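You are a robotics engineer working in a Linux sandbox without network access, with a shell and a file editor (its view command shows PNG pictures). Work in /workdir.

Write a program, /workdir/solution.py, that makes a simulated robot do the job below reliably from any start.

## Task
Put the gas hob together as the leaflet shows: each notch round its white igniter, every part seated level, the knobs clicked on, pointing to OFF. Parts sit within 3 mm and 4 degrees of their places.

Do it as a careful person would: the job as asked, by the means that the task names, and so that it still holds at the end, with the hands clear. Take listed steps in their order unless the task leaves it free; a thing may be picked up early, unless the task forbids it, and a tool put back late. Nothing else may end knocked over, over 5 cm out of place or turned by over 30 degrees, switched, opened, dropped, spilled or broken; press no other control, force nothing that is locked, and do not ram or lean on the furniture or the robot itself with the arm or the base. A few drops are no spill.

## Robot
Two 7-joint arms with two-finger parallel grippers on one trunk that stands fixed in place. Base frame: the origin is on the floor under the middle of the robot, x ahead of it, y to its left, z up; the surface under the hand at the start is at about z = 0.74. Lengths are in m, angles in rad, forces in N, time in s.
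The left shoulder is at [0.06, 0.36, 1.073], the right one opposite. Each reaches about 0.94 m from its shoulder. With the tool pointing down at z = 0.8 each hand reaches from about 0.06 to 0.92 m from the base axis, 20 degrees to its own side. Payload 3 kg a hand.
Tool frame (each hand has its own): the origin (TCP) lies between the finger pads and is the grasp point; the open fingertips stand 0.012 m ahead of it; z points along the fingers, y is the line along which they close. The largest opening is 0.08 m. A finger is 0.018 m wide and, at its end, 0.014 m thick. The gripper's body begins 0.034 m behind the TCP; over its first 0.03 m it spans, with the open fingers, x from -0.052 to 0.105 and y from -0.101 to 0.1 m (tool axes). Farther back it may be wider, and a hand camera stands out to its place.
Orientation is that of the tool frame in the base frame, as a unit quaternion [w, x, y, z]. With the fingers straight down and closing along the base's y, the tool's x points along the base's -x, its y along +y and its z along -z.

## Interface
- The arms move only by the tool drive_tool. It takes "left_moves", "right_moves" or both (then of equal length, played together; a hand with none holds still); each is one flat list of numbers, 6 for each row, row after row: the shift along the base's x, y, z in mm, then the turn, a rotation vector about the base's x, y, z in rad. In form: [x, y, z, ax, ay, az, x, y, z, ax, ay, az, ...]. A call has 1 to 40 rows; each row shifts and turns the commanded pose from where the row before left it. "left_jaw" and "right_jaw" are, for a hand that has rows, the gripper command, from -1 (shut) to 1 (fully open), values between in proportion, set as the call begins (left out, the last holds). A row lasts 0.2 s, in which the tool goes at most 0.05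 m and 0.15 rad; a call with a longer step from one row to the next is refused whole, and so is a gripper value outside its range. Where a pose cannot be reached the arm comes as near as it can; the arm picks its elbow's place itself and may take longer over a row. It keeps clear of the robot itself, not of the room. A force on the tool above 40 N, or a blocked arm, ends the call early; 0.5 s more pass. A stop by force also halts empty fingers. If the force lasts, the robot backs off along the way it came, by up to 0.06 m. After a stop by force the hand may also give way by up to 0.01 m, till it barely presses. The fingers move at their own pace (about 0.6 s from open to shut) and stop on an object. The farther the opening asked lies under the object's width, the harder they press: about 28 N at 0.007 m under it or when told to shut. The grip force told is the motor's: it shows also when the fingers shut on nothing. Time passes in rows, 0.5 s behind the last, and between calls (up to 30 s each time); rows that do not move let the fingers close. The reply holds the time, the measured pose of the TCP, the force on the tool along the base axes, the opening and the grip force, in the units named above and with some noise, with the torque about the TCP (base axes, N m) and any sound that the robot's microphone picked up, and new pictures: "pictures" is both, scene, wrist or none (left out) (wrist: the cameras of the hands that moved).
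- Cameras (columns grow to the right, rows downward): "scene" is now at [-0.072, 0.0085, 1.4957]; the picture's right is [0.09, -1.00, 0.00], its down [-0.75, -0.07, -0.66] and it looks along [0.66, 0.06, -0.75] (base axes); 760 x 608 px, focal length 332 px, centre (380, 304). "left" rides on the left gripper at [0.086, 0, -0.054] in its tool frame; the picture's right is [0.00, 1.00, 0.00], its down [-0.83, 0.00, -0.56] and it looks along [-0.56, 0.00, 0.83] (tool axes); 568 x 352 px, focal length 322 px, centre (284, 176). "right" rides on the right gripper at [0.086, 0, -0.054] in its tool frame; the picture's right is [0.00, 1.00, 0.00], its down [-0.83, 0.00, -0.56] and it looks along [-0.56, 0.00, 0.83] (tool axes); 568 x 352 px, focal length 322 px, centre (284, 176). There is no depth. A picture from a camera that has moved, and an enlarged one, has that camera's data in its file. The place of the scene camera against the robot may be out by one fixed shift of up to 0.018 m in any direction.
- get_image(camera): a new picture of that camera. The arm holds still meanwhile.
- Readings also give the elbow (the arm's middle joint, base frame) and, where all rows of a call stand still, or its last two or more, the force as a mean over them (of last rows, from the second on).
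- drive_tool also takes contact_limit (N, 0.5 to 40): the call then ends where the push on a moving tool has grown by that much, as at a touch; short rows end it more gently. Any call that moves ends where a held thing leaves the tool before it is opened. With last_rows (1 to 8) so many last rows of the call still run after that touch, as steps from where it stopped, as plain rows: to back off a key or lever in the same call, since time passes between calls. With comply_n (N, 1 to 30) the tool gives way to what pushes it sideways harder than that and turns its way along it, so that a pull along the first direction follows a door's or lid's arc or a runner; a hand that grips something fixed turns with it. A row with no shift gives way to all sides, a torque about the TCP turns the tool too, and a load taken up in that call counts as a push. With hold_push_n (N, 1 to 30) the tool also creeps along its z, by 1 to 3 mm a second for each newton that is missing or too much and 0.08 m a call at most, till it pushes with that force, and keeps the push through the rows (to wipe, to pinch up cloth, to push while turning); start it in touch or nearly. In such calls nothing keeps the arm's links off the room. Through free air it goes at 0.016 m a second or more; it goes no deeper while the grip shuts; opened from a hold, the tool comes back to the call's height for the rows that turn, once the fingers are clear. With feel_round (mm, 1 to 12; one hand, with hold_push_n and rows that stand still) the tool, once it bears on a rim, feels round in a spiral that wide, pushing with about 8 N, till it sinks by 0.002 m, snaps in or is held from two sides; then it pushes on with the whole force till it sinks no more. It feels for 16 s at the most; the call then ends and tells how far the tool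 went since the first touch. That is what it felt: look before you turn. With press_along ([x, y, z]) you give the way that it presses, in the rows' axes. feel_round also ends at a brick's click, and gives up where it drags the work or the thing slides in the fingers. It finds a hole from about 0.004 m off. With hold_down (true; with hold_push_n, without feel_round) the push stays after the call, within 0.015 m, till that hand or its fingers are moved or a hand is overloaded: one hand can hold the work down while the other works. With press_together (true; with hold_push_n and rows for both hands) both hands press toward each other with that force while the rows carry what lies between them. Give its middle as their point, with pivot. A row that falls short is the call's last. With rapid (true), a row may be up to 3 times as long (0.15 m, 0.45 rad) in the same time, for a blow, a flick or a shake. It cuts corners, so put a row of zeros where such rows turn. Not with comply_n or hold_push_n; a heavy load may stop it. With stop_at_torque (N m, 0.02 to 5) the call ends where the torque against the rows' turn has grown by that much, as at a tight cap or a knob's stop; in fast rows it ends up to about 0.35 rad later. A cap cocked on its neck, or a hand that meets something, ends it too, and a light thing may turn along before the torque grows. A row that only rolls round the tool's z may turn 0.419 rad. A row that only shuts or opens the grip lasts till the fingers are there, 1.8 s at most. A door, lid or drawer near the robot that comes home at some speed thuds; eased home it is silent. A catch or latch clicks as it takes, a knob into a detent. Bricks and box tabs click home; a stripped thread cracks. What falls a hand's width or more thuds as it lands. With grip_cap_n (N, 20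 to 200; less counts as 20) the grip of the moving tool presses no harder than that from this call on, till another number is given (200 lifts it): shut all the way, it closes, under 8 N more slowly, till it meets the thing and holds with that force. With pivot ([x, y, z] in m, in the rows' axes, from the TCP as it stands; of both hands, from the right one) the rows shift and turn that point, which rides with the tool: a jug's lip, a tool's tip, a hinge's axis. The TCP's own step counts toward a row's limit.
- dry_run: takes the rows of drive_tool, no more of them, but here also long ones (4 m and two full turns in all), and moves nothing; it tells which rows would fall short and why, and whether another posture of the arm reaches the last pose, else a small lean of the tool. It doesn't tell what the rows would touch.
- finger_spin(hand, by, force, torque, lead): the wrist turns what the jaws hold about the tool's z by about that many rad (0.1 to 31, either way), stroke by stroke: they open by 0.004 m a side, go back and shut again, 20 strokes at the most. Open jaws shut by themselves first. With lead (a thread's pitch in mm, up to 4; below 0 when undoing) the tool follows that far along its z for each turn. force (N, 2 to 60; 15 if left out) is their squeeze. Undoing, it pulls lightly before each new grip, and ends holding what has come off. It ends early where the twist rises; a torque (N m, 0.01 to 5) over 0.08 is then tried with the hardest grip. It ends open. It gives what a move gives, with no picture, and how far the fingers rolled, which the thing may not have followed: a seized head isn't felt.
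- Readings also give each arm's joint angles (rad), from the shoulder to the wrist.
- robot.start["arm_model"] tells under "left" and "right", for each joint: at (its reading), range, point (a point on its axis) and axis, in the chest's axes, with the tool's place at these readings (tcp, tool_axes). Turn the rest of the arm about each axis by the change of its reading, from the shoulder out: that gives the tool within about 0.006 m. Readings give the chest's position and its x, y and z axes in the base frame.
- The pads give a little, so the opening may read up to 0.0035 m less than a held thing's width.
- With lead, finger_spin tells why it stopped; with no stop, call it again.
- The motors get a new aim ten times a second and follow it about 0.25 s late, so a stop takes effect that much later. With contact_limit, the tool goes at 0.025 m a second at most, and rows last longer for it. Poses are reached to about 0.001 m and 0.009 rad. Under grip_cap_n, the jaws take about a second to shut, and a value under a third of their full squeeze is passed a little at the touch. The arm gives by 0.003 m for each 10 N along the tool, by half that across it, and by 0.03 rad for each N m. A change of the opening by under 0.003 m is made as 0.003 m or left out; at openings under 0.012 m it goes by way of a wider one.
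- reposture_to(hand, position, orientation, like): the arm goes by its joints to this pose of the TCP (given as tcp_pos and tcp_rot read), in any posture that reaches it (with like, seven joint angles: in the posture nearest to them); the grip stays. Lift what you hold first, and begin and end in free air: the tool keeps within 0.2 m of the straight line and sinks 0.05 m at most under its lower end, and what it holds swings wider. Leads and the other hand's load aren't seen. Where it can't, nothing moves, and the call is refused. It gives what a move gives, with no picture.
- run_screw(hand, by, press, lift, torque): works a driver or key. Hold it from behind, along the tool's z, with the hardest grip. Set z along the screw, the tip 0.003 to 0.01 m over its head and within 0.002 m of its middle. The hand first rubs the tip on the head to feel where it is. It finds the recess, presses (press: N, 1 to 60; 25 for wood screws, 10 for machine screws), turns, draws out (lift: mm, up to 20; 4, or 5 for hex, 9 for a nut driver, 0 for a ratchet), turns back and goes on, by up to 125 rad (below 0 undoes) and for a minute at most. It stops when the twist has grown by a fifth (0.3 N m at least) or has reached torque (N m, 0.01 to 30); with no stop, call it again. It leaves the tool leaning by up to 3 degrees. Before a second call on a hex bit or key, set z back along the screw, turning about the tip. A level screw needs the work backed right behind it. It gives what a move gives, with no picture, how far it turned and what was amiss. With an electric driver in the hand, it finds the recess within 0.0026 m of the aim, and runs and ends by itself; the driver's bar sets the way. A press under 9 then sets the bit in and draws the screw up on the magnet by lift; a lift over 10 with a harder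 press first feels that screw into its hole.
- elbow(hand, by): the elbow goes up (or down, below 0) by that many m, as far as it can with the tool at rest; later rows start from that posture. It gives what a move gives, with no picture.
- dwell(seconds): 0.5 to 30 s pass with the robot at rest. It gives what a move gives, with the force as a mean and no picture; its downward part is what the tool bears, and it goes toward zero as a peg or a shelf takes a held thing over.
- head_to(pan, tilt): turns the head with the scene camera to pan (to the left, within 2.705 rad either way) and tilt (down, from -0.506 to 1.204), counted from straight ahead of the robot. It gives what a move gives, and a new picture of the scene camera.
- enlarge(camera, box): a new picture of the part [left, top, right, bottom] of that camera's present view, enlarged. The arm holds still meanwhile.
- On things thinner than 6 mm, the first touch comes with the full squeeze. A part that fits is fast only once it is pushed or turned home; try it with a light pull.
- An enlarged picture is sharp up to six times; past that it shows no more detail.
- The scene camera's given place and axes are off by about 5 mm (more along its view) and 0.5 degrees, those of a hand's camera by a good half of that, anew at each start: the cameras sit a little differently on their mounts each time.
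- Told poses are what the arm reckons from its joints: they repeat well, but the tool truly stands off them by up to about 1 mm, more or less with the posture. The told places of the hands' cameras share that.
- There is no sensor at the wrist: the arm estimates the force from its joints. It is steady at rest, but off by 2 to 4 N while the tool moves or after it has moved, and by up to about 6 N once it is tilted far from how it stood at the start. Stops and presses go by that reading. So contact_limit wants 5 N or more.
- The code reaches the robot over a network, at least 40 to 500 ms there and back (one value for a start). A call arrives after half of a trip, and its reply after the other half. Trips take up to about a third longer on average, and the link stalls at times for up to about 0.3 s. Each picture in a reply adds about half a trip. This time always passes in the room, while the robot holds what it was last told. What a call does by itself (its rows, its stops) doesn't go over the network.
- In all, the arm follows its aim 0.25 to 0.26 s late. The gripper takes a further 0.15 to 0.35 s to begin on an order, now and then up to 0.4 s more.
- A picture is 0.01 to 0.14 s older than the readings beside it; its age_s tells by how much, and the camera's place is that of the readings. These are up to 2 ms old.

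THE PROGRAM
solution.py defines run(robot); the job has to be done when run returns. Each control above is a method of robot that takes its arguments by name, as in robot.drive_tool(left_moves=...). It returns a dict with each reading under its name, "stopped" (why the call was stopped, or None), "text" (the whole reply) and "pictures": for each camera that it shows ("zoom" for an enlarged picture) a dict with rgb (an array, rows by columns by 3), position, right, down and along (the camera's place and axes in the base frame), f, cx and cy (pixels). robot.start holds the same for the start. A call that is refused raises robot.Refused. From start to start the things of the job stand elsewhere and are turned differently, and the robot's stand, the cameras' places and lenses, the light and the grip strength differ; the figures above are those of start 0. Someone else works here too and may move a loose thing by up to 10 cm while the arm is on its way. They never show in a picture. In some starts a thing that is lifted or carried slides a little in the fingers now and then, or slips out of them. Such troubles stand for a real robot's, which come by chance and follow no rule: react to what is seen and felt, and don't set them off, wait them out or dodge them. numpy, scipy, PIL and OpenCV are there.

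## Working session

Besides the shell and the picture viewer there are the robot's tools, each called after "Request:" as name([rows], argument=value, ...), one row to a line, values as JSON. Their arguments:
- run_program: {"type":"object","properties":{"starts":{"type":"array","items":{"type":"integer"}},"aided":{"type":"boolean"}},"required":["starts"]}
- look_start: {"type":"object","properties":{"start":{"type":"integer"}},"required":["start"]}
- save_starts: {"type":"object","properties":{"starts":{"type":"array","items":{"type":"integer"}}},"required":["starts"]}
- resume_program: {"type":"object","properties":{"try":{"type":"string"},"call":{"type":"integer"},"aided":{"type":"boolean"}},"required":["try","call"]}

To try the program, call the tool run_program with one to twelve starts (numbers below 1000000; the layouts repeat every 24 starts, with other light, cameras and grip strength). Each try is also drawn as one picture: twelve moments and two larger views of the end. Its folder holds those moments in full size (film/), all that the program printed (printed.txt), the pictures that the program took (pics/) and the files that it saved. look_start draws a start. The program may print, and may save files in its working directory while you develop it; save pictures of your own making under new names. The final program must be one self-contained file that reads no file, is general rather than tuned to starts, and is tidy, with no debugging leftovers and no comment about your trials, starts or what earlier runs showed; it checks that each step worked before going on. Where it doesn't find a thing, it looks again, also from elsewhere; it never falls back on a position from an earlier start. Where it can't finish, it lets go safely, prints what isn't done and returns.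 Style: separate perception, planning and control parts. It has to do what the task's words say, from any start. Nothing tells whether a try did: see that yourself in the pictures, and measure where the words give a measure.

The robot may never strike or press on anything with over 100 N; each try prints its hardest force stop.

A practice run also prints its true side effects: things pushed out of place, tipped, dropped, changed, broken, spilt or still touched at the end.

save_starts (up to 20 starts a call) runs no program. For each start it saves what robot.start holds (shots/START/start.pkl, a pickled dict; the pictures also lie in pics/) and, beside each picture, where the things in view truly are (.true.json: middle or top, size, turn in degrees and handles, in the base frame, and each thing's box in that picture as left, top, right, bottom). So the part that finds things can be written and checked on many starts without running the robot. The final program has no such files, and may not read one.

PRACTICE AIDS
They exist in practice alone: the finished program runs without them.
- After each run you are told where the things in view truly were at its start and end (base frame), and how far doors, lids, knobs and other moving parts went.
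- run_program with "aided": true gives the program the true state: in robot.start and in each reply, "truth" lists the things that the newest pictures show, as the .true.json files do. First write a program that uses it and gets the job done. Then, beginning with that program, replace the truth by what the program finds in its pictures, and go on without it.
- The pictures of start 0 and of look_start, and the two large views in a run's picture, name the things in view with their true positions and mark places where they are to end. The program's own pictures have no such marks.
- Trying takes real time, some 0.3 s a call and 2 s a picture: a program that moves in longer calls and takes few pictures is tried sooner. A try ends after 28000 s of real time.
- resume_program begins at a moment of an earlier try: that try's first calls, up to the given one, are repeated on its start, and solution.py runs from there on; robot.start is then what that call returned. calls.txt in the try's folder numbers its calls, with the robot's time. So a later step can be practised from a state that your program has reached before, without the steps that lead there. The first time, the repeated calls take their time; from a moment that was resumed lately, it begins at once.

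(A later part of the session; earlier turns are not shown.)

```bash
cd /workdir && wc -l src/* && cat src/0_head.py src/1_kit.py
```

```text
  111 src/0_head.py
  375 src/1_kit.py
  545 src/2_perception.py
  273 src/3_planning.py
  182 src/4_control.py
  400 src/5_job.py
 1886 total
"""Puts a three-burner gas hob together in the order of its leaflet.

The file has five parts: the shapes of the kit and of the hand, perception,
planning, control, and the job that ties them together. Lengths are in metres
unless a name or a comment says millimetres; poses are 4 x 4 matrices.
"""
from collections import Counter
from contextlib import suppress
from dataclasses import dataclass
from functools import lru_cache, partial

import cv2
import numpy as np
from scipy import ndimage
from scipy.optimize import least_squares
from scipy.spatial.transform import Rotation
from scipy.stats import qmc

MM = 0.001
DEG = np.pi / 180
FULL, QUARTER = 360 * DEG, 90 * DEG
UP = np.array([0.0, 0.0, 1.0])


def shift(x=0.0, y=0.0, z=0.0):
    pose = np.eye(4)
    pose[:3, 3] = x, y, z
    return pose


def turn(x=0.0, y=0.0, z=0.0):
    pose = np.eye(4)
    pose[:3, :3] = Rotation.from_rotvec([x, y, z]).as_matrix()
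    return pose


def inverse(pose):
    return np.linalg.inv(pose)


def apply(poses, points):
    """Points moved by a pose, or by each of many poses."""
    if poses.ndim == 2:
        return np.asarray(points) @ poses[:3, :3].T + poses[:3, 3]
    return points @ poses[..., :3, :3].swapaxes(-1, -2) + poses[..., None, :3, 3]


def raised(pose, height):
    return shift(z=height) @ pose


def nudged(pose, step):
    """The pose shifted by step[:3] and turned about its origin by step[3:], in base axes."""
    result = turn(*step[3:]) @ pose
    result[:3, 3] = pose[:3, 3] + step[:3]
    return result


def difference(goal, pose):
    """The step that nudges pose onto goal."""
    rotation = Rotation.from_matrix(goal[:3, :3] @ pose[:3, :3].T)
    return np.r_[goal[:3, 3] - pose[:3, 3], rotation.as_rotvec()]


def yaw_of(pose):
    return np.arctan2(pose[1, 0] - pose[0, 1], pose[0, 0] + pose[1, 1])


def tilt_of(pose):
    return np.arccos(np.clip(pose[2, 2], -1, 1))


def levelled(pose):
    return shift(*pose[:3, 3]) @ turn(z=yaw_of(pose))


def distance(a, b):
    """How far apart poses are, seen from above."""
    return np.linalg.norm(a[..., :2, 3] - b[..., :2, 3], axis=-1)


def unit(vectors):
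    return vectors / (np.linalg.norm(vectors, axis=-1, keepdims=True) + 1e-12)


def capped(vector, most):
    """The vector, shortened to that length if it is longer."""
    return vector * most / max(most, np.linalg.norm(vector))


def dot(a, b):
    return (a * b).sum(-1, keepdims=True)


def wrapped(angle, period=FULL):
    return (angle + period / 2) % period - period / 2


def lattice(*ticks):
    return np.stack(np.meshgrid(*ticks), -1).reshape(-1, len(ticks))


def spread_out(poses, rating, gap, count):
    """The poses with the lowest ratings that are at least a gap apart."""
    rating, chosen = np.array(rating, float), []
    while len(chosen) < count and np.isfinite(rating).any():
        chosen.append(poses[rating.argmin()])
        rating[distance(poses, chosen[-1]) < gap] = np.inf
    return chosen


# ---------------------------------------------------------------------------
# Shapes of the kit and of the hand
# ---------------------------------------------------------------------------

class Shape:
    """Solids (boxes and turned bodies) and the edges that show on them; built in mm."""

    def __init__(self):
        self.points = np.zeros((0, 3))
        self.tangents = np.zeros((0, 3))
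        self.rounded = np.zeros(0, bool)
        self.boxes = []
        self.lathes = []

    def add_edges(self, points, tangents, rounded=False):
        """A rounded edge shows only where it is the outline of the shape."""
        self.points = np.r_[self.points, points * MM]
        self.tangents = np.r_[self.tangents, tangents]
        self.rounded = np.r_[self.rounded, np.broadcast_to(rounded, len(points))]
        return self

    def circles(self, *circles, at=(0, 0), gap=0, rounded=False):
        """Circles (radius, height), each broken by a gap of that width on its -x side."""
        for radius, height in circles:
            count = int(np.clip(4 * radius, 20, 120))
            angle = (np.arange(count) + 0.5) * 2 * np.pi / count
            cos, sin = np.cos(angle), np.sin(angle)
            keep = (cos > 0) | (abs(radius * sin) >= gap / 2)
            points = np.c_[at[0] + radius * cos, at[1] + radius * sin, np.full(count, height)]
            self.add_edges(points[keep], np.c_[-sin, cos, 0 * cos][keep], rounded)
        return self

    def line(self, start, end, spacing=2.5):
        start, span = np.array(start, float), np.subtract(end, start)
        length = np.linalg.norm(span)
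        count = max(2, round(length / spacing))
        share = (np.arange(count)[:, None] + 0.5) / count
        return self.add_edges(start + share * span, np.tile(span / length, (count, 1)))

    def box(self, low, high):
        self.boxes.append((np.array(low) * MM, np.array(high) * MM, np.eye(4)))
        return self

    def lathe(self, top, bottom=None, at=(0, 0)):
        """A turned body between two outlines of (radius, height), listed from the axis out."""
        top = np.array(top, float) * MM
        bottom = top[[0, -1]] * [1, 0] if bottom is None else np.array(bottom, float) * MM
        self.lathes.append((np.array(at) * MM, top.T, bottom.T))
        return self

    def repeated(self, yaws):
        """The edges and boxes of this shape, once at each of the turns."""
        shape, turns = Shape(), [turn(z=yaw) for yaw in yaws]
        shape.add_edges(np.concatenate([apply(t, self.points / MM) for t in turns]),
                        np.concatenate([apply(t, self.tangents) for t in turns]))
        shape.boxes = [(low, high, t @ frame) for t in turns for low, high, frame in self.boxes]
        return shape

    def marked(self, mark):
        """This shape with the edges of another added."""
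        shape = Shape().add_edges(self.points / MM, self.tangents, self.rounded)
        shape.boxes, shape.lathes = self.boxes, self.lathes
        return shape.add_edges(mark.points / MM, mark.tangents)

    @property
    def radius(self):
        return np.hypot(*self.points[:, :2].T).max()

    @property
    def height(self):
        return self.points[:, 2].max()

    def span(self, points):
        """The lowest and highest z of the solids over points of the xy plane; infinite if none."""
        lows, highs = [], []
        for low, high, frame in self.boxes:
            local = points @ frame[:2, :2]
            inside = ((local >= low[:2]) & (local <= high[:2])).all(-1)
            lows.append(np.where(inside, low[2], np.inf))
            highs.append(np.where(inside, high[2], -np.inf))
        for at, top, bottom in self.lathes:
            r = np.linalg.norm(points - at, axis=-1)
            lows.append(np.interp(r, *bottom, left=np.inf, right=np.inf))
            highs.append(np.interp(r, *top, left=-np.inf, right=-np.inf))
        return np.min(lows, axis=0), np.max(highs, axis=0)

    def shown(self, eye):
        """Which points of the edges show to an eye."""
        shown, rounded = ~self.hides(self.points, eye), self.points[self.rounded]
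        shown[self.rounded] &= ~self.hides(rounded, 2 * rounded - eye)
        return shown

    def hides(self, points, eye):
        """Which of the points lie behind a solid as seen from the eye."""
        rays = eye - points
        length = np.linalg.norm(rays, axis=1)
        rays /= length[:, None]
        rays[abs(rays) < 1e-9] = 1e-9
        hidden = np.zeros(len(points), bool)
        for low, high, frame in self.boxes:
            origin, way = points @ frame[:3, :3], rays @ frame[:3, :3] + 1e-12
            a, b = (low + 0.3 * MM - origin) / way, (high - 0.3 * MM - origin) / way
            enter, leave = np.minimum(a, b).max(1), np.maximum(a, b).min(1)
            hidden |= (leave > np.maximum(enter, 0.5 * MM)) & (enter < length)
        for at, top, bottom in self.lathes:
            a = (bottom[1].min() - points[:, 2]) / rays[:, 2]
            b = (top[1].max() - points[:, 2]) / rays[:, 2]
            enter = np.maximum(np.minimum(a, b), 0.7 * MM)
            leave = np.minimum(np.maximum(a, b), length)
            entry = points[:, :2] + enter[:, None] * rays[:, :2] - at
            near = (leave > enter) & (np.hypot(*entry.T) < top[0, -1] + leave - enter)
            march = enter[near, None] + (leave - enter)[near, None] * np.linspace(0, 1, 20) ** 1.5
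            probe = points[near, None] + march[..., None] * rays[near, None]
            r, z = np.hypot(probe[..., 0] - at[0], probe[..., 1] - at[1]), probe[..., 2]
            hidden[near] |= ((z < np.interp(r, *top, left=-1, right=-1) - 0.1 * MM)
                             & (z > np.interp(r, *bottom))).any(1)
        return hidden


TABLE_GUESS = 0.74
WORKTOP = (0.25, -0.8), (1.15, 1.0)
NOTCH = 9.6
PLATE = (208, 218.5, 40)
SEATS = {"wok": (85, 100, 62, 96), "large": (105, -115, 38, 81), "small": (-95, -115, 31, 81)}
SPINDLES = [(-150, 170), (-150, 100), (-150, 30)]
BURNER_DOTS = [(-31.6, 5.4), (-29.5, -3.5), (-35.2, -3.5)]
IGNITER_TURN = 11.3 * DEG


def wok_base_shape():
    return (Shape().circles((62, 10.4), (60, 12), gap=NOTCH + 2)
            .circles((39, 18.3), (37.5, 20), (35.5, 20), (15, 24), (10, 24), (15, 12))
            .lathe([(0, 12), (60, 12), (62, 10.4)])
            .lathe([(35.5, 20), (37.5, 20), (39, 18.3)], [(35.5, 12), (39, 12)])
            .lathe([(9, 23), (10, 24), (15, 24)], [(9, 12), (15, 12)]))


def crown_shape(r):
    return (Shape().circles((r, 8.4), (r - 2, 10), gap=NOTCH + 2)
            .circles((r - 8, 20), (r - 12, 20), (7, 13))
            .lathe([(0, 13), (r - 13, 13), (r - 13, 19), (r - 12, 20), (r - 8, 20),
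                    (r - 8, 10), (r - 2, 10), (r, 8.4)]))


def notch_shape(radius, height):
    """The sides of the rim notch that takes the igniter; it opens towards -x."""
    shape, half = Shape(), NOTCH / 2
    mouth = -np.sqrt(radius ** 2 - half ** 2)
    for y in (-half, half):
        shape.line((7.3 - radius, y, height), (mouth + 2, y, height), 0.4)
        shape.line((mouth + 2, y, height), (mouth, y, height - 1.6), 0.7)
        shape.line((mouth, y, 0.5), (mouth, y, height - 2), 1.2)
    return shape


def flame_ring_shape():
    return (Shape().circles((54, 16), (54, 0), (41, 16))
            .lathe([(40, 15), (41, 16), (54, 16)]))


def inner_crown_shape():
    return (Shape().circles((19, 19), (19, 8), (13, 19))
            .lathe([(0, 13), (12, 13), (12, 18), (13, 19), (19, 19)], [(0, 8), (19, 8)]))


def ring_cap_shape():
    return (Shape().circles((56, 9), (56, 5), (54, 11), (37, 11), (35, 9))
            .lathe([(35, 9), (37, 11), (54, 11), (56, 9)], [(35, 0), (40, 0), (40, 5), (56, 5)]))


def cap_shape(r):
    return (Shape().circles((r, 9.5), (r, 6.2)).circles((r - 1.8, 11.3), rounded=True)
            .lathe([(0, 12), (r / 2, 11.8), (r - 1.8, 11.3), (r, 9.5)], [(0, 6.2), (r, 6.2)]))


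def bezel_shape():
    return (Shape().circles((23, 0), (23, 7), (22.2, 8), (9.25, 8))
            .lathe([(9.25, 8), (22.2, 8), (23, 7)]))


def knob_shape():
    return (Shape().circles((19, 0), (17.4, 20.5), (16, 22.5))
            .lathe([(0, 22.5), (16, 22.5), (17.4, 20.5), (19, 0)]))


def pointer_shape():
    """The white line on a knob; it points towards +x."""
    shape = Shape()
    for y in (-1.4, 1.4):
        shape.line((2, y, 22.8), (16.5, y, 22.8), 0.7)
    return shape


def support_shape(half, tip):
    """A square frame on four feet, with an arm that reaches in from each side."""
    shape, outer, inner = Shape(), half + 3.8, half - 3.8
    for x in (outer, inner):
        for z in (9.5, 17):
            shape.line((x, -x, z), (x, x, z), 4)
    for y in (-3.35, 3.35):
        shape.line((tip, y, 55), (half + 3, y, 55))
        shape.line((tip, y, 48), (inner, y, 48))
        shape.line((half + 3, y, 17), (half + 3, y, 55))
        shape.line((inner, y, 17), (inner, y, 48))
    shape.line((tip, -3.35, 55), (tip, 3.35, 55), 1.5)
    shape.box((inner, -outer, 9.5), (outer, outer, 17))
    shape.box((tip, -3.35, 48), (half + 3, 3.35, 55))
    shape.box((inner, -3.35, 16), (half + 3, 3.35, 49))
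    shape.box((half - 5, half - 5, 0), (half + 5, half + 5, 10))
    return shape.repeated(QUARTER * np.arange(4))


def coffee_ring_shape():
    """The slots on its underside lie along x and y."""
    return Shape().circles((40.6, 12), (36, 12)).lathe([(36, 12), (40.6, 12), (41, 11.4)])


def spoke_shape():
    """The spokes of the coffee ring, halfway between its slots."""
    shape = Shape()
    for y in (-1.8, 1.8):
        shape.line(*apply(turn(z=45 * DEG), [(11.2, y, 12), (36, y, 12)]), 1.5)
    return shape.repeated(QUARTER * np.arange(4))


def hob_shape():
    """The hob, with its origin in the middle of the plate's top and the knobs towards -x."""
    shape, (x, y, depth) = Shape(), PLATE
    shape.box((-x, -y, -depth), (x, y, 0))
    for x, y, r, half in SEATS.values():
        shape.circles((r - 4.75, 0), (r - 9, 8.1), (r - 10.4, 9.6), (r - 14, 9.6),
                      (r - 17.9, 2.9), at=(x, y))
        shape.lathe([(0, 2.9), (r - 17.9, 2.9), (r - 14, 9.6), (r - 10.4, 9.6), (r - 9, 8.1),
                     (r - 4.75, 0)], at=(x, y))
        shape.lathe([(0, 18.3), (2.5, 18.3)], at=(x - (r - 3.5) * np.cos(IGNITER_TURN),
                                                  y - (r - 3.5) * np.sin(IGNITER_TURN)))
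        for at in [(x + dx, y + dy) for dx in (-half, half) for dy in (-half, half)]:
            shape.circles((6.4, 3), (8.4, 2), (8.4, 0), at=at)
            shape.lathe([(6.4, 3), (7.5, 3), (8.4, 2)], at=at)
    for (x, y), (dx, dy) in zip(SPINDLES, BURNER_DOTS):
        shape.circles((8.3, 0), (8.3, 5.4), (7.1, 7.3), (2.8, 20.6), at=(x, y))
        shape.circles((3, 0), at=(x + 31, y)).circles((2, 0), at=(x + dx, y + dy))
        shape.lathe([(0, 21.6), (2.8, 20.6), (3, 7.3), (7.1, 7.3), (8.3, 5.4)], at=(x, y))
    return shape


def plate_rim_shape():
    """The rounded rim of the plate: it shows from afar, but too vaguely for fine measures."""
    shape, (x, y, _) = Shape(), PLATE
    for sign in (-1, 1):
        shape.line((sign * x, -y, 0), (sign * x, y, 0), 6)
        shape.line((-x, sign * y, 0), (x, sign * y, 0), 6)
    return shape


def leaflet_shape():
    """The leaflet on its folded stand, with its origin in the middle of its lower edge."""
    shape, corners = Shape(), [(0, 211, 0), (0, -211, 0), (148, -211, 263), (148, 211, 263)]
    for k in range(4):
        shape.line(corners[k - 1], corners[k], 8)
    for x in range(0, 148, 15):
        shape.box((x + 1, -211, 0), (300 - x, 211, (x + 15) * 263 / 148))
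    return shape


def hand_shape(opening):
    """The fingers and the gripper's body in the tool frame, as they block the view."""
    shape, half = Shape().box((-22, -102, -100), (22, 102, -34)), opening / MM / 2
    for side in (-1, 1):
        for width, thickness, back, front in ((9.7, 15, -8, 12.7), (11, 20, -18, -6),
                                              (12, 27, -35, -16)):
            near, far = sorted((side * (half - 0.5), side * (half + thickness)))
            shape.box((-width, near, back), (width, far, front))
    return shape


HOB, LEAFLET = hob_shape(), leaflet_shape()


@dataclass(frozen=True, eq=False)
class Grip:
    """A way to hold a kind of part; lengths in mm."""
    width: float            # the opening that holds it
    free: float             # the opening that clears it; less than width where the fingers spread
    tips: float             # the height of the fingertips over its foot
    offset: float = 0       # from its axis to the TCP, along the closing line
    step: float = 15 * DEG  # between the ways round the axis that it can be taken
    lean: float = 45 * DEG  # the most that the tool may lean about the closing line

    @property
    def squeeze(self):
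        """The opening to ask for."""
        return 0 if self.free > self.width else self.width + 8


@dataclass(frozen=True, eq=False)
class Kind:
    name: str
    shape: Shape
    tone: str               # black, grey, brass or mirror
    face: tuple             # radius and height (mm) where that tone shows
    grips: list             # the surest first
    period: float = 0       # the turn after which it looks the same; 0 for any
    mark: Shape = None      # what shows the turn of a round part

    @property
    def square(self):
        return bool(self.period) and self.mark is None


WOK_BASE = Kind("wok burner base", wok_base_shape(), "grey", (48, 12),
                [Grip(30, 36, 14, lean=15 * DEG)], FULL, notch_shape(62, 12))
LARGE_CROWN = Kind("large burner crown", crown_shape(38), "grey", (28, 20),
                   [Grip(60, 72, 12)], FULL, notch_shape(38, 10))
SMALL_CROWN = Kind("small burner crown", crown_shape(31), "grey", (21, 20),
                   [Grip(46, 58, 12)], FULL, notch_shape(31, 10))
FLAME_RING = Kind("brass flame ring", flame_ring_shape(), "brass", (47.5, 16),
                  [Grip(14.5, 26, 2, offset=47), Grip(14.5, 24, 9, offset=47, lean=8 * DEG)])
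INNER_CROWN = Kind("brass inner crown", inner_crown_shape(), "brass", (16, 19),
                   [Grip(38, 47, 8.5)])
RING_CAP = Kind("black ring cap", ring_cap_shape(), "black", (45.5, 11),
                [Grip(21.5, 34, 1.5, offset=45, lean=30 * DEG),
                 Grip(21.5, 25, 2, offset=45, lean=15 * DEG)])
WOK_CAP = Kind("wok burner cap", cap_shape(20.8), "black", (14, 11),
               [Grip(42, 52, 1.5), Grip(42, 50, 4.5, lean=8 * DEG)])
LARGE_CAP = Kind("large burner cap", cap_shape(33.8), "black", (26, 10.5), [Grip(68, 80, 1.5)])
SMALL_CAP = Kind("small burner cap", cap_shape(26.8), "black", (20, 10.5), [Grip(54, 66, 1.5)])
BEZEL = Kind("knob bezel", bezel_shape(), "mirror", (16, 8), [Grip(45.5, 56, 1.5)])
KNOB = Kind("control knob", knob_shape(), "black", (10, 22.5),
            [Grip(36.5, 48, 7)], FULL, pointer_shape())
LARGE_SUPPORT = Kind("large pan support", support_shape(96, 29.7), "black", (60, 55),
                     [Grip(34.5, 22, 46, step=QUARTER, lean=30 * DEG)], QUARTER)
SMALL_SUPPORT = Kind("small pan support", support_shape(81, 20), "black", (50, 55),
                     [Grip(14.5, 4, 44, step=QUARTER, lean=30 * DEG)], QUARTER)
COFFEE_RING = Kind("coffee pot ring", coffee_ring_shape(), "mirror", (38.3, 12),
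                   [Grip(6, 16, 1.5, offset=38.3, step=QUARTER, lean=30 * DEG),
                    Grip(6, 16, 6.5, offset=38.3, step=QUARTER, lean=8 * DEG)],
                   QUARTER, spoke_shape())


@dataclass(frozen=True, eq=False)
class Place:
    """Where a part belongs: its pose on the hob, and the place of the part that locates it."""
    name: str
    kind: Kind
    pose: np.ndarray
    base: "Place" = None


def leaflet_steps():
    """The places, in the order in which the leaflet fills them."""
    def on_hob(name, kind, at, height, yaw=0.0):
        return Place(name, kind, shift(at[0] * MM, at[1] * MM, height * MM) @ turn(z=yaw))

    def on(base, kind, height):
        return Place(kind.name, kind, base.pose @ shift(z=height * MM), base)

    wok, large, small = [on_hob(kind.name, kind, SEATS[seat], 2, IGNITER_TURN) for seat, kind
                         in zip(SEATS, (WOK_BASE, LARGE_CROWN, SMALL_CROWN))]
    ring, inner = on(wok, FLAME_RING, 12), on(wok, INNER_CROWN, 16)
    caps = [on(ring, RING_CAP, 11), on(inner, WOK_CAP, 13),
            on(large, LARGE_CAP, 14), on(small, SMALL_CAP, 14)]
    sides = list(zip(("left", "middle", "right"), SPINDLES))
    bezels = [on_hob(f"{side} bezel", BEZEL, at, 0) for side, at in sides]
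    knobs = [on_hob(f"{side} knob", KNOB, at, 8) for side, at in sides]
    supports = [on_hob(f"pan support of the {seat} burner", kind, SEATS[seat], 0) for seat, kind
                in zip(SEATS, (LARGE_SUPPORT, SMALL_SUPPORT, SMALL_SUPPORT))]
    return [wok, large, small, ring, inner, *caps, *bezels, *knobs, *supports,
            on(supports[-1], COFFEE_RING, 49)]


PLACES = leaflet_steps()
KINDS = list(dict.fromkeys(place.kind for place in PLACES))
```

```bash
cd /workdir && cat src/2_perception.py
```

```text
# ---------------------------------------------------------------------------
# Perception
# ---------------------------------------------------------------------------

SPREAD = np.r_[np.zeros((1, 6)), 2 * qmc.Halton(6, scramble=False).random(4000)[1:] - 1]


class View:
    """A picture and its camera; mount is the camera's true pose in its told frame."""

    def __init__(self, picture, mount, screens=()):
        u, _, vt = np.linalg.svd(np.c_[picture["right"], picture["down"], picture["along"]])
        self.told = shift(*picture["position"])
        self.told[:3, :3] = u @ vt
        self.pose = self.told @ mount
        self.f = picture["f"]
        self.centre = np.array([picture["cx"], picture["cy"]]) - 0.5
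        self.rgb = picture["rgb"]
        self.size = np.array(self.rgb.shape[1::-1])
        self.screens = list(screens)
        self.log = np.log(cv2.GaussianBlur(self.rgb.astype(np.float32), (0, 0), 0.8) + 20)
        self.slope = [cv2.Sobel(self.log, -1, 1 - k, k, scale=1 / 8) for k in (0, 1)]
        self.grain = float(np.median(np.linalg.norm(self.slope[0][::3, ::3], axis=-1)))

    @property
    def eye(self):
        return self.pose[:3, 3]

    def project(self, points):
        """The pixels and depths of points."""
        local = (points - self.eye) @ self.pose[:3, :3]
        depth = np.maximum(local[..., 2], 1e-3)
        return self.centre + self.f * local[..., :2] / depth[..., None], depth

    def frames(self, pixels, border=2):
        return ((pixels >= border) & (pixels < self.size - 1 - border)).all(-1)

    def sees(self, points, screens=()):
        """Which points are in the picture and behind none of the (shape, pose) screens."""
        seen = self.frames(self.project(points)[0])
        for shape, pose in [*screens, *self.screens]:
            back = inverse(pose)
            seen[seen] = ~shape.hides(apply(back, points[seen]), apply(back, self.eye))
        return seen


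def sample(image, pixels):
    pixels = pixels.astype(np.float32)
    return cv2.remap(image, pixels[..., 0], pixels[..., 1], cv2.INTER_LINEAR,
                     borderMode=cv2.BORDER_REPLICATE)


class EdgeProbe:
    """The picture's edges near those of a shape, searched square to each of the latter."""

    def __init__(self, view, shape, pose, screens, span):
        points = apply(pose, shape.points)
        self.seen = view.sees(points, screens) & shape.shown(apply(inverse(pose), view.eye))
        points = points[self.seen]
        pixels, depth = view.project(points)
        ahead = points + 0.1 * MM * shape.tangents[self.seen] @ pose[:3, :3].T
        along = view.project(ahead)[0] - pixels
        along /= np.linalg.norm(along, axis=1, keepdims=True) + 1e-12
        across = along[:, ::-1] * [1, -1]
        self.pixel = depth / view.f
        slant = ((pixels - view.centre) * across).sum(1) / view.f
        normal = np.c_[across, -slant] @ view.pose[:3, :3].T
        self.jacobian = np.c_[normal, np.cross(points - pose[:3, 3], normal)]
        self.offsets = np.zeros((len(points), 0))
        self.weights = np.zeros((len(points), 0))
        if len(points):
            self.find_edges(view, pixels, along, across, span)

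    def find_edges(self, view, pixels, along, across, span):
        reach = int(np.clip(span / np.median(self.pixel), 3, 150)) + 1
        line = pixels[:, None] + np.arange(-reach, reach + 1)[:, None] * across[:, None]
        gx, gy = [sum(sample(slope, line + k * along[:, None]) for k in (-1.5, 0, 1.5)) / 3
                  for slope in view.slope]
        square, askew = [np.linalg.norm(gx * way[:, None, :1] + gy * way[:, None, 1:], axis=-1)
                         for way in (across, along)]
        left, middle, right = square[:, :-2], square[:, 1:-1], square[:, 2:]
        strength = np.maximum(middle - 1.5 * askew[:, 1:-1] - 1.5 * view.grain, 0)
        strength *= (middle > left) & (middle >= right) & view.frames(line[:, 1:-1])
        fraction = 0.5 * (right - left) / np.maximum(2 * middle - left - right, 1e-9)
        best = np.argsort(-strength, axis=1)[:, :8]
        place = best + 1 - reach + np.take_along_axis(fraction.clip(-0.5, 0.5), best, 1)
        strength = np.take_along_axis(strength, best, 1)
        self.offsets = place * self.pixel[:, None]
        self.weights = strength / (strength + 0.01 + 2 * view.grain)

    def affinity(self, step, width):
        """How well each found edge matches its model edge, once that has moved by step."""
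        miss = self.offsets - (self.jacobian @ step)[:, None]
        width = np.maximum(width, 0.8 * self.pixel)[:, None]
        return self.weights * np.exp(-0.5 * (miss / width) ** 2), miss, width

    def scores(self, steps, width):
        """The summed match for each of many steps."""
        if not self.offsets.size:
            return np.zeros(len(steps))
        pitch = width / 2
        count = int((abs(self.jacobian) @ abs(steps).max(0)).max() / pitch) + 2
        miss = self.offsets[:, :, None] - np.arange(-count, count + 1) * pitch
        width = np.maximum(width, 0.8 * self.pixel)[:, None, None]
        table = (self.weights[:, :, None] * np.exp(-0.5 * (miss / width) ** 2)).max(1)
        moves = (np.rint(self.jacobian @ batch.T / pitch).astype(int)
                 for batch in np.array_split(steps, 20))
        return np.concatenate([np.take_along_axis(table, one + count, 1).sum(0) for one in moves])


@dataclass
class Fit:
    pose: np.ndarray
    quality: float
    share: float
    turn_seen: bool = True


def descend(probes, step, drift, freedom, widths):
    """Improves a step so that the probes match better; drift is what has been moved before."""
    for width in np.repeat(widths, 5):
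        normal, pull = np.diag(freedom ** -2.0), -(drift + step) / freedom ** 2
        for probe in probes:
            match, miss, blur = probe.affinity(step, width)
            match *= 0.2 / (match.sum(1, keepdims=True) + 0.3) / blur ** 2
            normal += probe.jacobian.T @ (probe.jacobian * match.sum(1)[:, None])
            pull += probe.jacobian.T @ (match * miss).sum(1)
        step = step + np.linalg.solve(normal, pull)
    return step


def fit(shape, pose, views, freedom, screens=()):
    """Moves the pose until the shape's edges lie on those in the views.

    freedom gives, for each of the six ways to move (base axes), by how much the given pose
    is apt to be off; twice that is searched. The quality tells how well the visible edges
    matched, the share how many are visible.
    """
    freedom = np.maximum(freedom, 1e-7)
    travel = 2 * freedom * [1, 1, 1, *[shape.radius] * 3]
    width = 0.3 * MM
    while np.prod(1 + 1.3 * travel / width) > len(SPREAD):
        width *= 1.1
    probes = [EdgeProbe(view, shape, pose, screens, np.linalg.norm(travel)) for view in views]
    steps = 2 * freedom * SPREAD
    score = sum(probe.scores(steps, width) for probe in probes)
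    fits = []
    for _ in range(5):
        step = steps[score.argmax()]
        score[abs((steps - step) * travel / (2 * freedom)).max(1) < 2 * width] = -1
        step = descend(probes, step, np.zeros(6), freedom, (width, width / 2))
        fits.append(polish(shape, nudged(pose, step), pose, views, freedom, screens, width))
    return max(fits, key=lambda one: one.quality * np.sqrt(one.share) * (
        1 - 0.01 * np.sum((difference(one.pose, pose) / freedom) ** 2)))


def polish(shape, pose, first, views, freedom, screens, width):
    probes = [EdgeProbe(view, shape, pose, screens, 2 * width) for view in views]
    step = descend(probes, np.zeros(6), difference(pose, first), freedom,
                   np.geomspace(width / 2, 0.12 * MM, 3))
    match = np.concatenate([probe.affinity(step, 0.3 * MM)[0].max(1, initial=0)
                            for probe in probes])
    share = np.any([probe.seen for probe in probes], axis=0)[~shape.rounded].mean()
    return Fit(nudged(pose, step), float(match.mean()) if len(match) else 0.0, float(share))


class EdgeMap:
    """The edges of some views, laid out on level planes over a rectangle (low to high)."""

    def __init__(self, views, low, high, pitch):
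        self.views, self.pitch = views, pitch
        ticks = [np.arange(low[k], high[k], pitch) for k in (0, 1)]
        self.cells = np.stack(np.meshgrid(*ticks, 0.0, indexing="ij"), -1)[:, :, 0]
        self.images = []
        for view in views:
            pixel = np.linalg.norm(self.cells.mean((0, 1)) + TABLE_GUESS * UP - view.eye) / view.f
            self.images.append(cv2.GaussianBlur(view.log, (0, 0), 0.3 * pitch / pixel))
        self.layers = {}

    def layer(self, z):
        """Edge strength times the cosine and the sine of twice the edge's direction."""
        key = round(z / self.pitch * 2)
        if key not in self.layers:
            field, count = np.zeros((*self.cells.shape[:2], 2), np.float32), 0
            for view, image in zip(self.views, self.images):
                pixels = view.project(self.cells + z * UP)[0]
                gx, gy = np.gradient(sample(image, pixels), axis=(0, 1))
                xx, yy, xy = (gx * gx).sum(-1), (gy * gy).sum(-1), (gx * gy).sum(-1)
                inside = view.frames(pixels, 4)[..., None]
                field += inside * np.stack([yy - xx, -2 * xy], -1) / (xx + yy + 0.005)[..., None]
                count = count + inside
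            field /= np.maximum(count, 1)
            self.layers[key] = cv2.split(cv2.GaussianBlur(field, (0, 0), 0.6))
        return self.layers[key]

    @staticmethod
    def outline(shape):
        """The points and tangents of the level edges that show from above."""
        used = (abs(shape.tangents[:, 2]) < 0.5) & shape.shown(5 * UP)
        return shape.points[used], shape.tangents[used]

    def match(self, shape, poses):
        """How well the edges match the shape at each of the poses."""
        points, tangents = (part[::len(part) // 150 + 1] for part in self.outline(shape))
        ways = tangents @ poses[:, :3, :3].swapaxes(1, 2)
        angle = 2 * np.arctan2(ways[..., 1], ways[..., 0])
        i, j, k = np.rint((apply(poses, points) - self.cells[0, 0]) / self.pitch).astype(int).T
        stack = np.array([self.layer(level * self.pitch) for level in range(k.min(), k.max() + 1)])
        field = stack[k - k.min(), :, i.clip(0, stack.shape[2] - 1), j.clip(0, stack.shape[3] - 1)]
        return (field[..., 0] * np.cos(angle.T) + field[..., 1] * np.sin(angle.T)).mean(0)

    def response(self, shape, z, yaw):
        """For each cell, how well the edges match the shape if it stood there."""
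        points, tangents = (apply(turn(z=yaw), part) for part in self.outline(shape))
        angle = 2 * np.arctan2(tangents[:, 1], tangents[:, 0])
        cells = np.rint(points / self.pitch).astype(int)
        half, total = abs(cells[:, :2]).max(), 0
        for level in np.unique(cells[:, 2]):
            here = cells[:, 2] == level
            for field, weights in zip(self.layer(z + level * self.pitch),
                                      (np.cos(angle), np.sin(angle))):
                kernel = np.zeros((2 * half + 1, 2 * half + 1), np.float32)
                np.add.at(kernel, tuple(cells[here, :2].T + half), weights[here])
                total += cv2.filter2D(field, -1, kernel, borderType=cv2.BORDER_CONSTANT)
        return total / len(points)

    def candidates(self, shape, z, yaws, count):
        """The likeliest poses of a shape that stands level at height z."""
        responses = np.array([self.response(shape, z, yaw) for yaw in yaws])
        best = responses.max(0)
        peaks = np.argwhere((best == ndimage.maximum_filter(best, 15)) & (best > 0.08))
        peaks = sorted(map(tuple, peaks), key=lambda cell: -best[cell])[:count]
        return [shift(*self.cells[i, j, :2], z) @ turn(z=yaws[responses[:, i, j].argmax()])
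                for i, j in peaks]


def freedom_of(across, height, tilt, yaw):
    """The freedom of a fit, from mm and degrees."""
    return np.array([across * MM, across * MM, height * MM, tilt * DEG, tilt * DEG, yaw * DEG])


LEVEL, ASKEW = freedom_of(2, 0.4, 0.3, 1.5), freedom_of(3, 3.5, 4, 3)


def has_tone(kind, pose, views, screens):
    """Whether the top face of a part there has the colour of its kind, or is out of sight."""
    angle = np.arange(16) * (kind.period if kind.square else FULL / 16)
    radius, height = np.array(kind.face) * MM
    points = apply(pose, np.c_[radius * np.cos(angle), radius * np.sin(angle), 0 * angle + height])
    colours = np.concatenate([
        sample(view.log, view.project(points)[0][None])[0, view.sees(points, screens)]
        for view in views])
    if len(colours) < 2 or kind.tone == "mirror":
        return True
    red, _, blue = np.median(colours, axis=0)
    return red - blue > 0.6 if kind.tone == "brass" else red - blue < 0.45


def read_turn(kind, pose, views, screens):
    """The pose turned so that the part's mark lies on the one in the views, or None."""
    yaws = np.arange(-kind.period / 2, kind.period / 2, 1.5 * DEG)
    marks, left = kind.mark.repeated(yaws), kind.mark.points[:, 1] > 0
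    score = np.zeros(len(yaws))
    for view in views:
        probe = EdgeProbe(view, marks, pose, [(kind.shape, pose), *screens], 1.5 * MM)
        match = np.zeros(len(marks.points))
        match[probe.seen] = probe.affinity(np.zeros(6), 0.6 * MM)[0].max(1, initial=0)
        match = match.reshape(len(yaws), -1)
        score = np.maximum(score, np.sqrt(match[:, left].mean(1) * match[:, ~left].mean(1)))
    score -= np.median(score)
    best = score.argmax()
    rival = score[abs(wrapped(yaws - yaws[best], kind.period)) > 25 * DEG].max()
    return pose @ turn(z=yaws[best]) if score[best] > max(0.15, 1.3 * rival) else None


def measure(kind, pose, views, screens, level=None, askew=None):
    """Fits a part to the views, with its turn where that shows.

    It is taken to be level, unless the freedom askew gives a clearly better fit.
    """
    found = None
    for start, freedom in ((levelled(pose), level), (pose, askew)):
        if freedom is not None:
            one = fit(kind.shape, start, views, freedom * [1, 1, 1, 1, 1, kind.square], screens)
            if found is None or one.quality > 1.1 * found.quality + 0.02:
                found = one
    if found.share < 0.12 or not has_tone(kind, found.pose, views, screens):
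        found.quality = 0.0
    if kind.mark is not None and found.quality > 0.2:
        turned = read_turn(kind, found.pose, views, screens)
        found.turn_seen = turned is not None
        if found.turn_seen:
            found.pose = polish(kind.shape.marked(kind.mark), turned, turned, views,
                                freedom_of(0.3, 0.1, 0.1, 3), screens, 1.5 * MM).pose
    return found


def find_hob(views):
    """The hob's pose as the views have it, which may be some cm off, or None."""
    edges, shape = EdgeMap(views, *WORKTOP, 6 * MM), HOB.marked(plate_rim_shape())
    found = [fit(shape, pose, views, freedom_of(10, 12, 0.5, 1))
             for pose in edges.candidates(shape, TABLE_GUESS + PLATE[2] * MM,
                                          np.arange(-45, 46, 2.5) * DEG, 2)]
    best = max(found, key=lambda one: one.quality, default=None)
    if best is None or best.quality < 0.3:
        return None
    return fit(shape, best.pose, views, freedom_of(3, 3, 0.4, 0.4)).pose


def find_leaflet(views, hob):
    """The leaflet's pose; if it doesn't show, it is taken to stand right behind the hob."""
    behind, screens = hob @ shift(PLATE[0] * MM, 0, -PLATE[2] * MM), [(HOB, hob)]
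    best = max((fit(LEAFLET, behind @ shift(0.1) @ turn(z=yaw * DEG), views,
                    freedom_of(65, 1, 0.2, 3), screens) for yaw in range(-24, 25, 12)),
               key=lambda one: one.quality)
    best = fit(LEAFLET, best.pose, views, freedom_of(6, 2, 0.3, 1), screens)
    return levelled(best.pose) if best.quality > 0.5 else behind @ shift(0.02)


def find_parts(world, kinds, views, low, high):
    """Adds to the world the missing parts of these kinds that stand in the rectangle."""
    fine, coarse = EdgeMap(views, low, high, 2 * MM), EdgeMap(views, low, high, 5 * MM)
    for kind in sorted(kinds, key=lambda kind: -kind.shape.radius):
        edges, yaws = (coarse, np.arange(-45, 45, 3) * DEG) if kind.square else (fine, [0.0])
        freedom = freedom_of(edges.pitch / MM, 0.7, 0.2, 1.5)
        for level in (world.table, world.hob[2, 3]):
            if not world.missing(kind):
                break
            found = [measure(kind, pose, views, world.solids(near=pose), freedom)
                     for pose in edges.candidates(kind.shape, level, yaws, 12)
                     if world.has_room(kind, pose)]
            for one in sorted(found, key=lambda one: -one.quality):
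                if (one.quality > 0.45 and one.share > 0.2 and world.missing(kind)
                        and world.has_room(kind, one.pose)):
                    world.parts.append(Part(kind, one.pose))


def find_fallen(world, lost, views, radius):
    """Looks round where a part was lost for it, lying any way on whatever is there."""
    kind, centre = lost.kind, lost.pose[:2, 3]
    pitch, yaws = (6 * MM, np.arange(0, 90, 6) * DEG) if kind.square else (3 * MM, [0.0])
    spots = lattice(*[np.arange(-radius, radius, pitch)] * 2)
    spots = centre + spots[np.hypot(*spots.T) < radius]
    relief = Relief(world)
    poses = np.concatenate([relief.resting(kind.shape, spots, yaw) for yaw in yaws])
    margin = radius + kind.shape.radius
    match = EdgeMap(views, centre - margin, centre + margin, pitch).match(kind.shape, poses)
    guesses = spread_out(poses, -match, 3 * pitch, 8) + [
        world.hob @ place.pose for place in PLACES
        if place.kind is kind and distance(world.hob @ place.pose, lost.pose) < radius]
    loose = freedom_of(pitch / MM, 3.5, 0.2 / kind.shape.radius, 3)
    found = [measure(kind, pose, views, world.solids(near=pose), askew=loose) for pose in guesses]
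    found = [one for one in found if not any(
        np.linalg.norm(difference(part.pose, one.pose)[:3]) < 6 * MM
        and abs(part.kind.shape.radius - kind.shape.radius) < 8 * MM for part in world.parts)]
    best = max(found, key=lambda one: one.quality, default=None)
    if best is None:
        return None
    best = measure(kind, best.pose, views, world.solids(near=best.pose),
                   freedom_of(2, 2, 0.3, 1), freedom_of(2, 2, 3, 1))
    return best.pose if best.quality > 0.38 else None


def hob_offset(world, views, screens):
    """What moves the hob from where it is thought to be to where these views have it."""
    found = fit(HOB, world.hob, views, freedom_of(1.3, 0.6, 0.1, 0.1), screens)
    return found.pose @ inverse(world.hob) if found.quality > 0.25 else np.eye(4)


class Seating:
    """How a part sits in a place. Offset and lean count in shares of what the job allows."""

    def __init__(self, world, part, place, views):
        kind, site = part.kind, world.hob @ place.pose
        goal = hob_offset(world, views, world.solids(near=site)[1:]) @ site
        found = measure(kind, goal, views, world.solids(part, near=site), LEVEL, ASKEW)
        self.pose, self.miss = found.pose, difference(goal, found.pose)
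        self.seen, self.gone = found.quality > 0.3, found.quality < 0.15 and found.share > 0.3
        self.offset = np.hypot(*self.miss[:2]) / (3 * MM)
        self.lean = max(abs(self.miss[2]) / (3 * MM),
                        tilt_of(self.pose) / min(4 * DEG, 2 * MM / kind.shape.radius))
        self.twist = bool(kind.period) * abs(self.miss[5]) / ((1.6 if kind.square else 3) * DEG)

    def within(self, share):
        return self.seen and max(self.offset, self.lean, self.twist) < share


def solve_mount(views, hob, spot, plate_height):
    """A hand camera's mount and the hob's pose, from views of one spot of the plate.

    The views are from different turns of the wrist; the plate's height was felt.
    """
    fits = [fit(HOB, hob, [view], freedom_of(5, 5, 0.3, 0.3)) for view in views]
    fits = [fit(HOB, one.pose, [view], freedom_of(1.5, 1.5, 0.3, 0.3))
            for one, view in zip(fits, views)]
    seen = [(view.told, inverse(view.pose) @ one.pose @ spot)
            for one, view in zip(fits, views) if one.quality > 0.25]

    def poses(x):
        return nudged(np.eye(4), x[:6]), nudged(hob @ spot, x[6:])

    def errors(x):
        mount, site = poses(x)
        misses = [difference(told @ mount @ local, site) / freedom_of(0.15, 0.15, 0.1, 0.1)
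                  for told, local in seen]
        return np.r_[np.concatenate(misses), x[:6] / freedom_of(4, 4, 0.3, 0.3),
                     site[2, :2] / (0.15 * DEG), (site[2, 3] - plate_height) / (0.2 * MM)]

    if len(seen) < 2:
        return None
    mount, site = poses(least_squares(errors, np.zeros(12), x_scale=0.01).x)
    return mount, levelled(site) @ inverse(spot)


@dataclass(eq=False)
class Part:
    kind: Kind
    pose: np.ndarray
    place: Place = None
    strayed: bool = False


class World:
    """What is known of the hob, the leaflet and the parts."""

    def __init__(self, hob, leaflet):
        self.hob, self.leaflet, self.parts, self.lost = hob, leaflet, [], []

    @property
    def table(self):
        return self.hob[2, 3] - PLATE[2] * MM

    def missing(self, kind):
        return (sum(place.kind is kind for place in PLACES)
                - sum(part.kind is kind for part in self.parts))

    def part_at(self, place):
        return next((part for part in self.parts if part.place is place), None)

    def loose(self, kind):
        return [part for part in self.parts if part.kind is kind and part.place is None]

    def on_top(self, part):
        """Whether no placed part sits on it."""
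        return not any(other.place and other.place.base is part.place is not None
                       for other in self.parts)

    def lose(self, part):
        """Notes that a part isn't where it was thought to be."""
        if part in self.parts:
            self.parts.remove(part)
            self.lost.append(part)

    def loosen(self, part, seating):
        """Notes that a part doesn't sit in its place."""
        part.place, part.strayed = None, True
        if seating.seen:
            part.pose = seating.pose
        else:
            self.lose(part)

    def solids(self, *without, near=None):
        """The (shape, pose) of everything, or of what is near enough to hide a thing."""
        parts = [(part.kind.shape, part.pose) for part in self.parts if part not in without
                 and (near is None or distance(part.pose, near) < 0.25)]
        return [(HOB, self.hob), *parts] + [(LEAFLET, self.leaflet)] * (near is None)

    def has_room(self, kind, pose):
        """Whether a loose part could stand there, on the plate or on the table."""
        local = abs(apply(inverse(self.hob), pose[:3, 3]))
        on_plate = (local[:2] < np.array(PLATE[:2]) * MM).all()
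        return on_plate == (local[2] < PLATE[2] / 2 * MM) and all(
            distance(part.pose, pose) > 0.6 * (kind.shape.radius + part.kind.shape.radius)
            for part in self.parts)


@lru_cache
def top_image(shape):
    half = int(shape.radius / MM) + 120 * (shape is LEAFLET) + 8
    ticks = np.arange(-half, half + 1) * MM
    top = shape.span(np.stack(np.meshgrid(ticks, ticks), -1))[1]
    return np.maximum(top, -1).astype(np.float32)


@lru_cache
def footprint(shape):
    """Points under a part, on the plane of its foot."""
    ticks = np.arange(-150, 151, 6) * MM
    points = lattice(ticks, ticks, [0.0])
    outline = cv2.convexHull((shape.points[:, :2] / MM).astype(np.float32))
    inside = [cv2.pointPolygonTest(outline, tuple(point[:2] / MM), True) > -2 for point in points]
    return points[inside]


@lru_cache
def underside(shape):
    """Points on the faces that a part can come to rest on."""
    ticks = np.arange(-150, 151, 4) * MM
    points = lattice(ticks, ticks)
    points = np.c_[points, shape.span(points)[0]]
    levels = [points[points[:, 2].round(3) == z] for z in np.unique(points[:, 2].round(3))[:-1]]
    return np.concatenate([level[::len(level) // 90 + 1] for level in levels])


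class Relief:
    """The height of the things on the table, in cells of a millimetre."""

    LOW, SIZE = np.array([0.0, -1.1]), (1500, 2400)

    def __init__(self, world, *without):
        height = np.full(self.SIZE[::-1], world.table, np.float32)
        for shape, pose in world.solids(*without):
            image = top_image(shape)
            half = len(image) // 2
            warp = cv2.getRotationMatrix2D((half, half), -np.degrees(yaw_of(pose)), 1)
            top = cv2.warpAffine(image, warp, image.shape, flags=cv2.INTER_NEAREST, borderValue=-1)
            x, y = np.rint((pose[:2, 3] - self.LOW) / MM).astype(int) - half
            window = height[y:y + len(top), x:x + len(top)]
            foot = pose[2, 3] + shape.radius * np.sin(tilt_of(pose))
            np.maximum(window, top[:len(window), :window.shape[1]] + foot, out=window)
        self.maps = {margin: cv2.dilate(height, cv2.getStructuringElement(
            cv2.MORPH_ELLIPSE, (2 * margin + 1,) * 2)) for margin in (0, 4, 10)}

    def heights(self, points, margin):
        """The height of the highest thing within margin mm of each point."""
        cells = np.rint((points[..., :2] - self.LOW) / MM).astype(int)
        cells = cells.clip(0, np.array(self.SIZE) - 1)
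        return self.maps[margin][cells[..., 1], cells[..., 0]]

    def clearance(self, poses, points, margin):
        """For each pose, how high its points pass over all that is within margin mm of them."""
        placed = apply(poses, points)
        return (placed[..., 2] - self.heights(placed, margin)).min(-1)

    def resting(self, shape, spots, yaw):
        """For each spot, the pose in which a shape lies lowest with its middle over that spot."""
        tilts = lattice(*[np.sinh(np.linspace(-2, 2, 13)) * 11 * DEG] * 2)
        turns = np.array([turn(*tilt) @ turn(z=yaw) for tilt in tilts])
        poses = np.array([shift(*spot) for spot in spots])
        depth = np.array([self.clearance(poses @ one, underside(shape), 0) for one in turns])
        poses = poses @ turns[depth.argmax(0)]
        poses[:, 2, 3] = -depth.max(0)
        return poses
```

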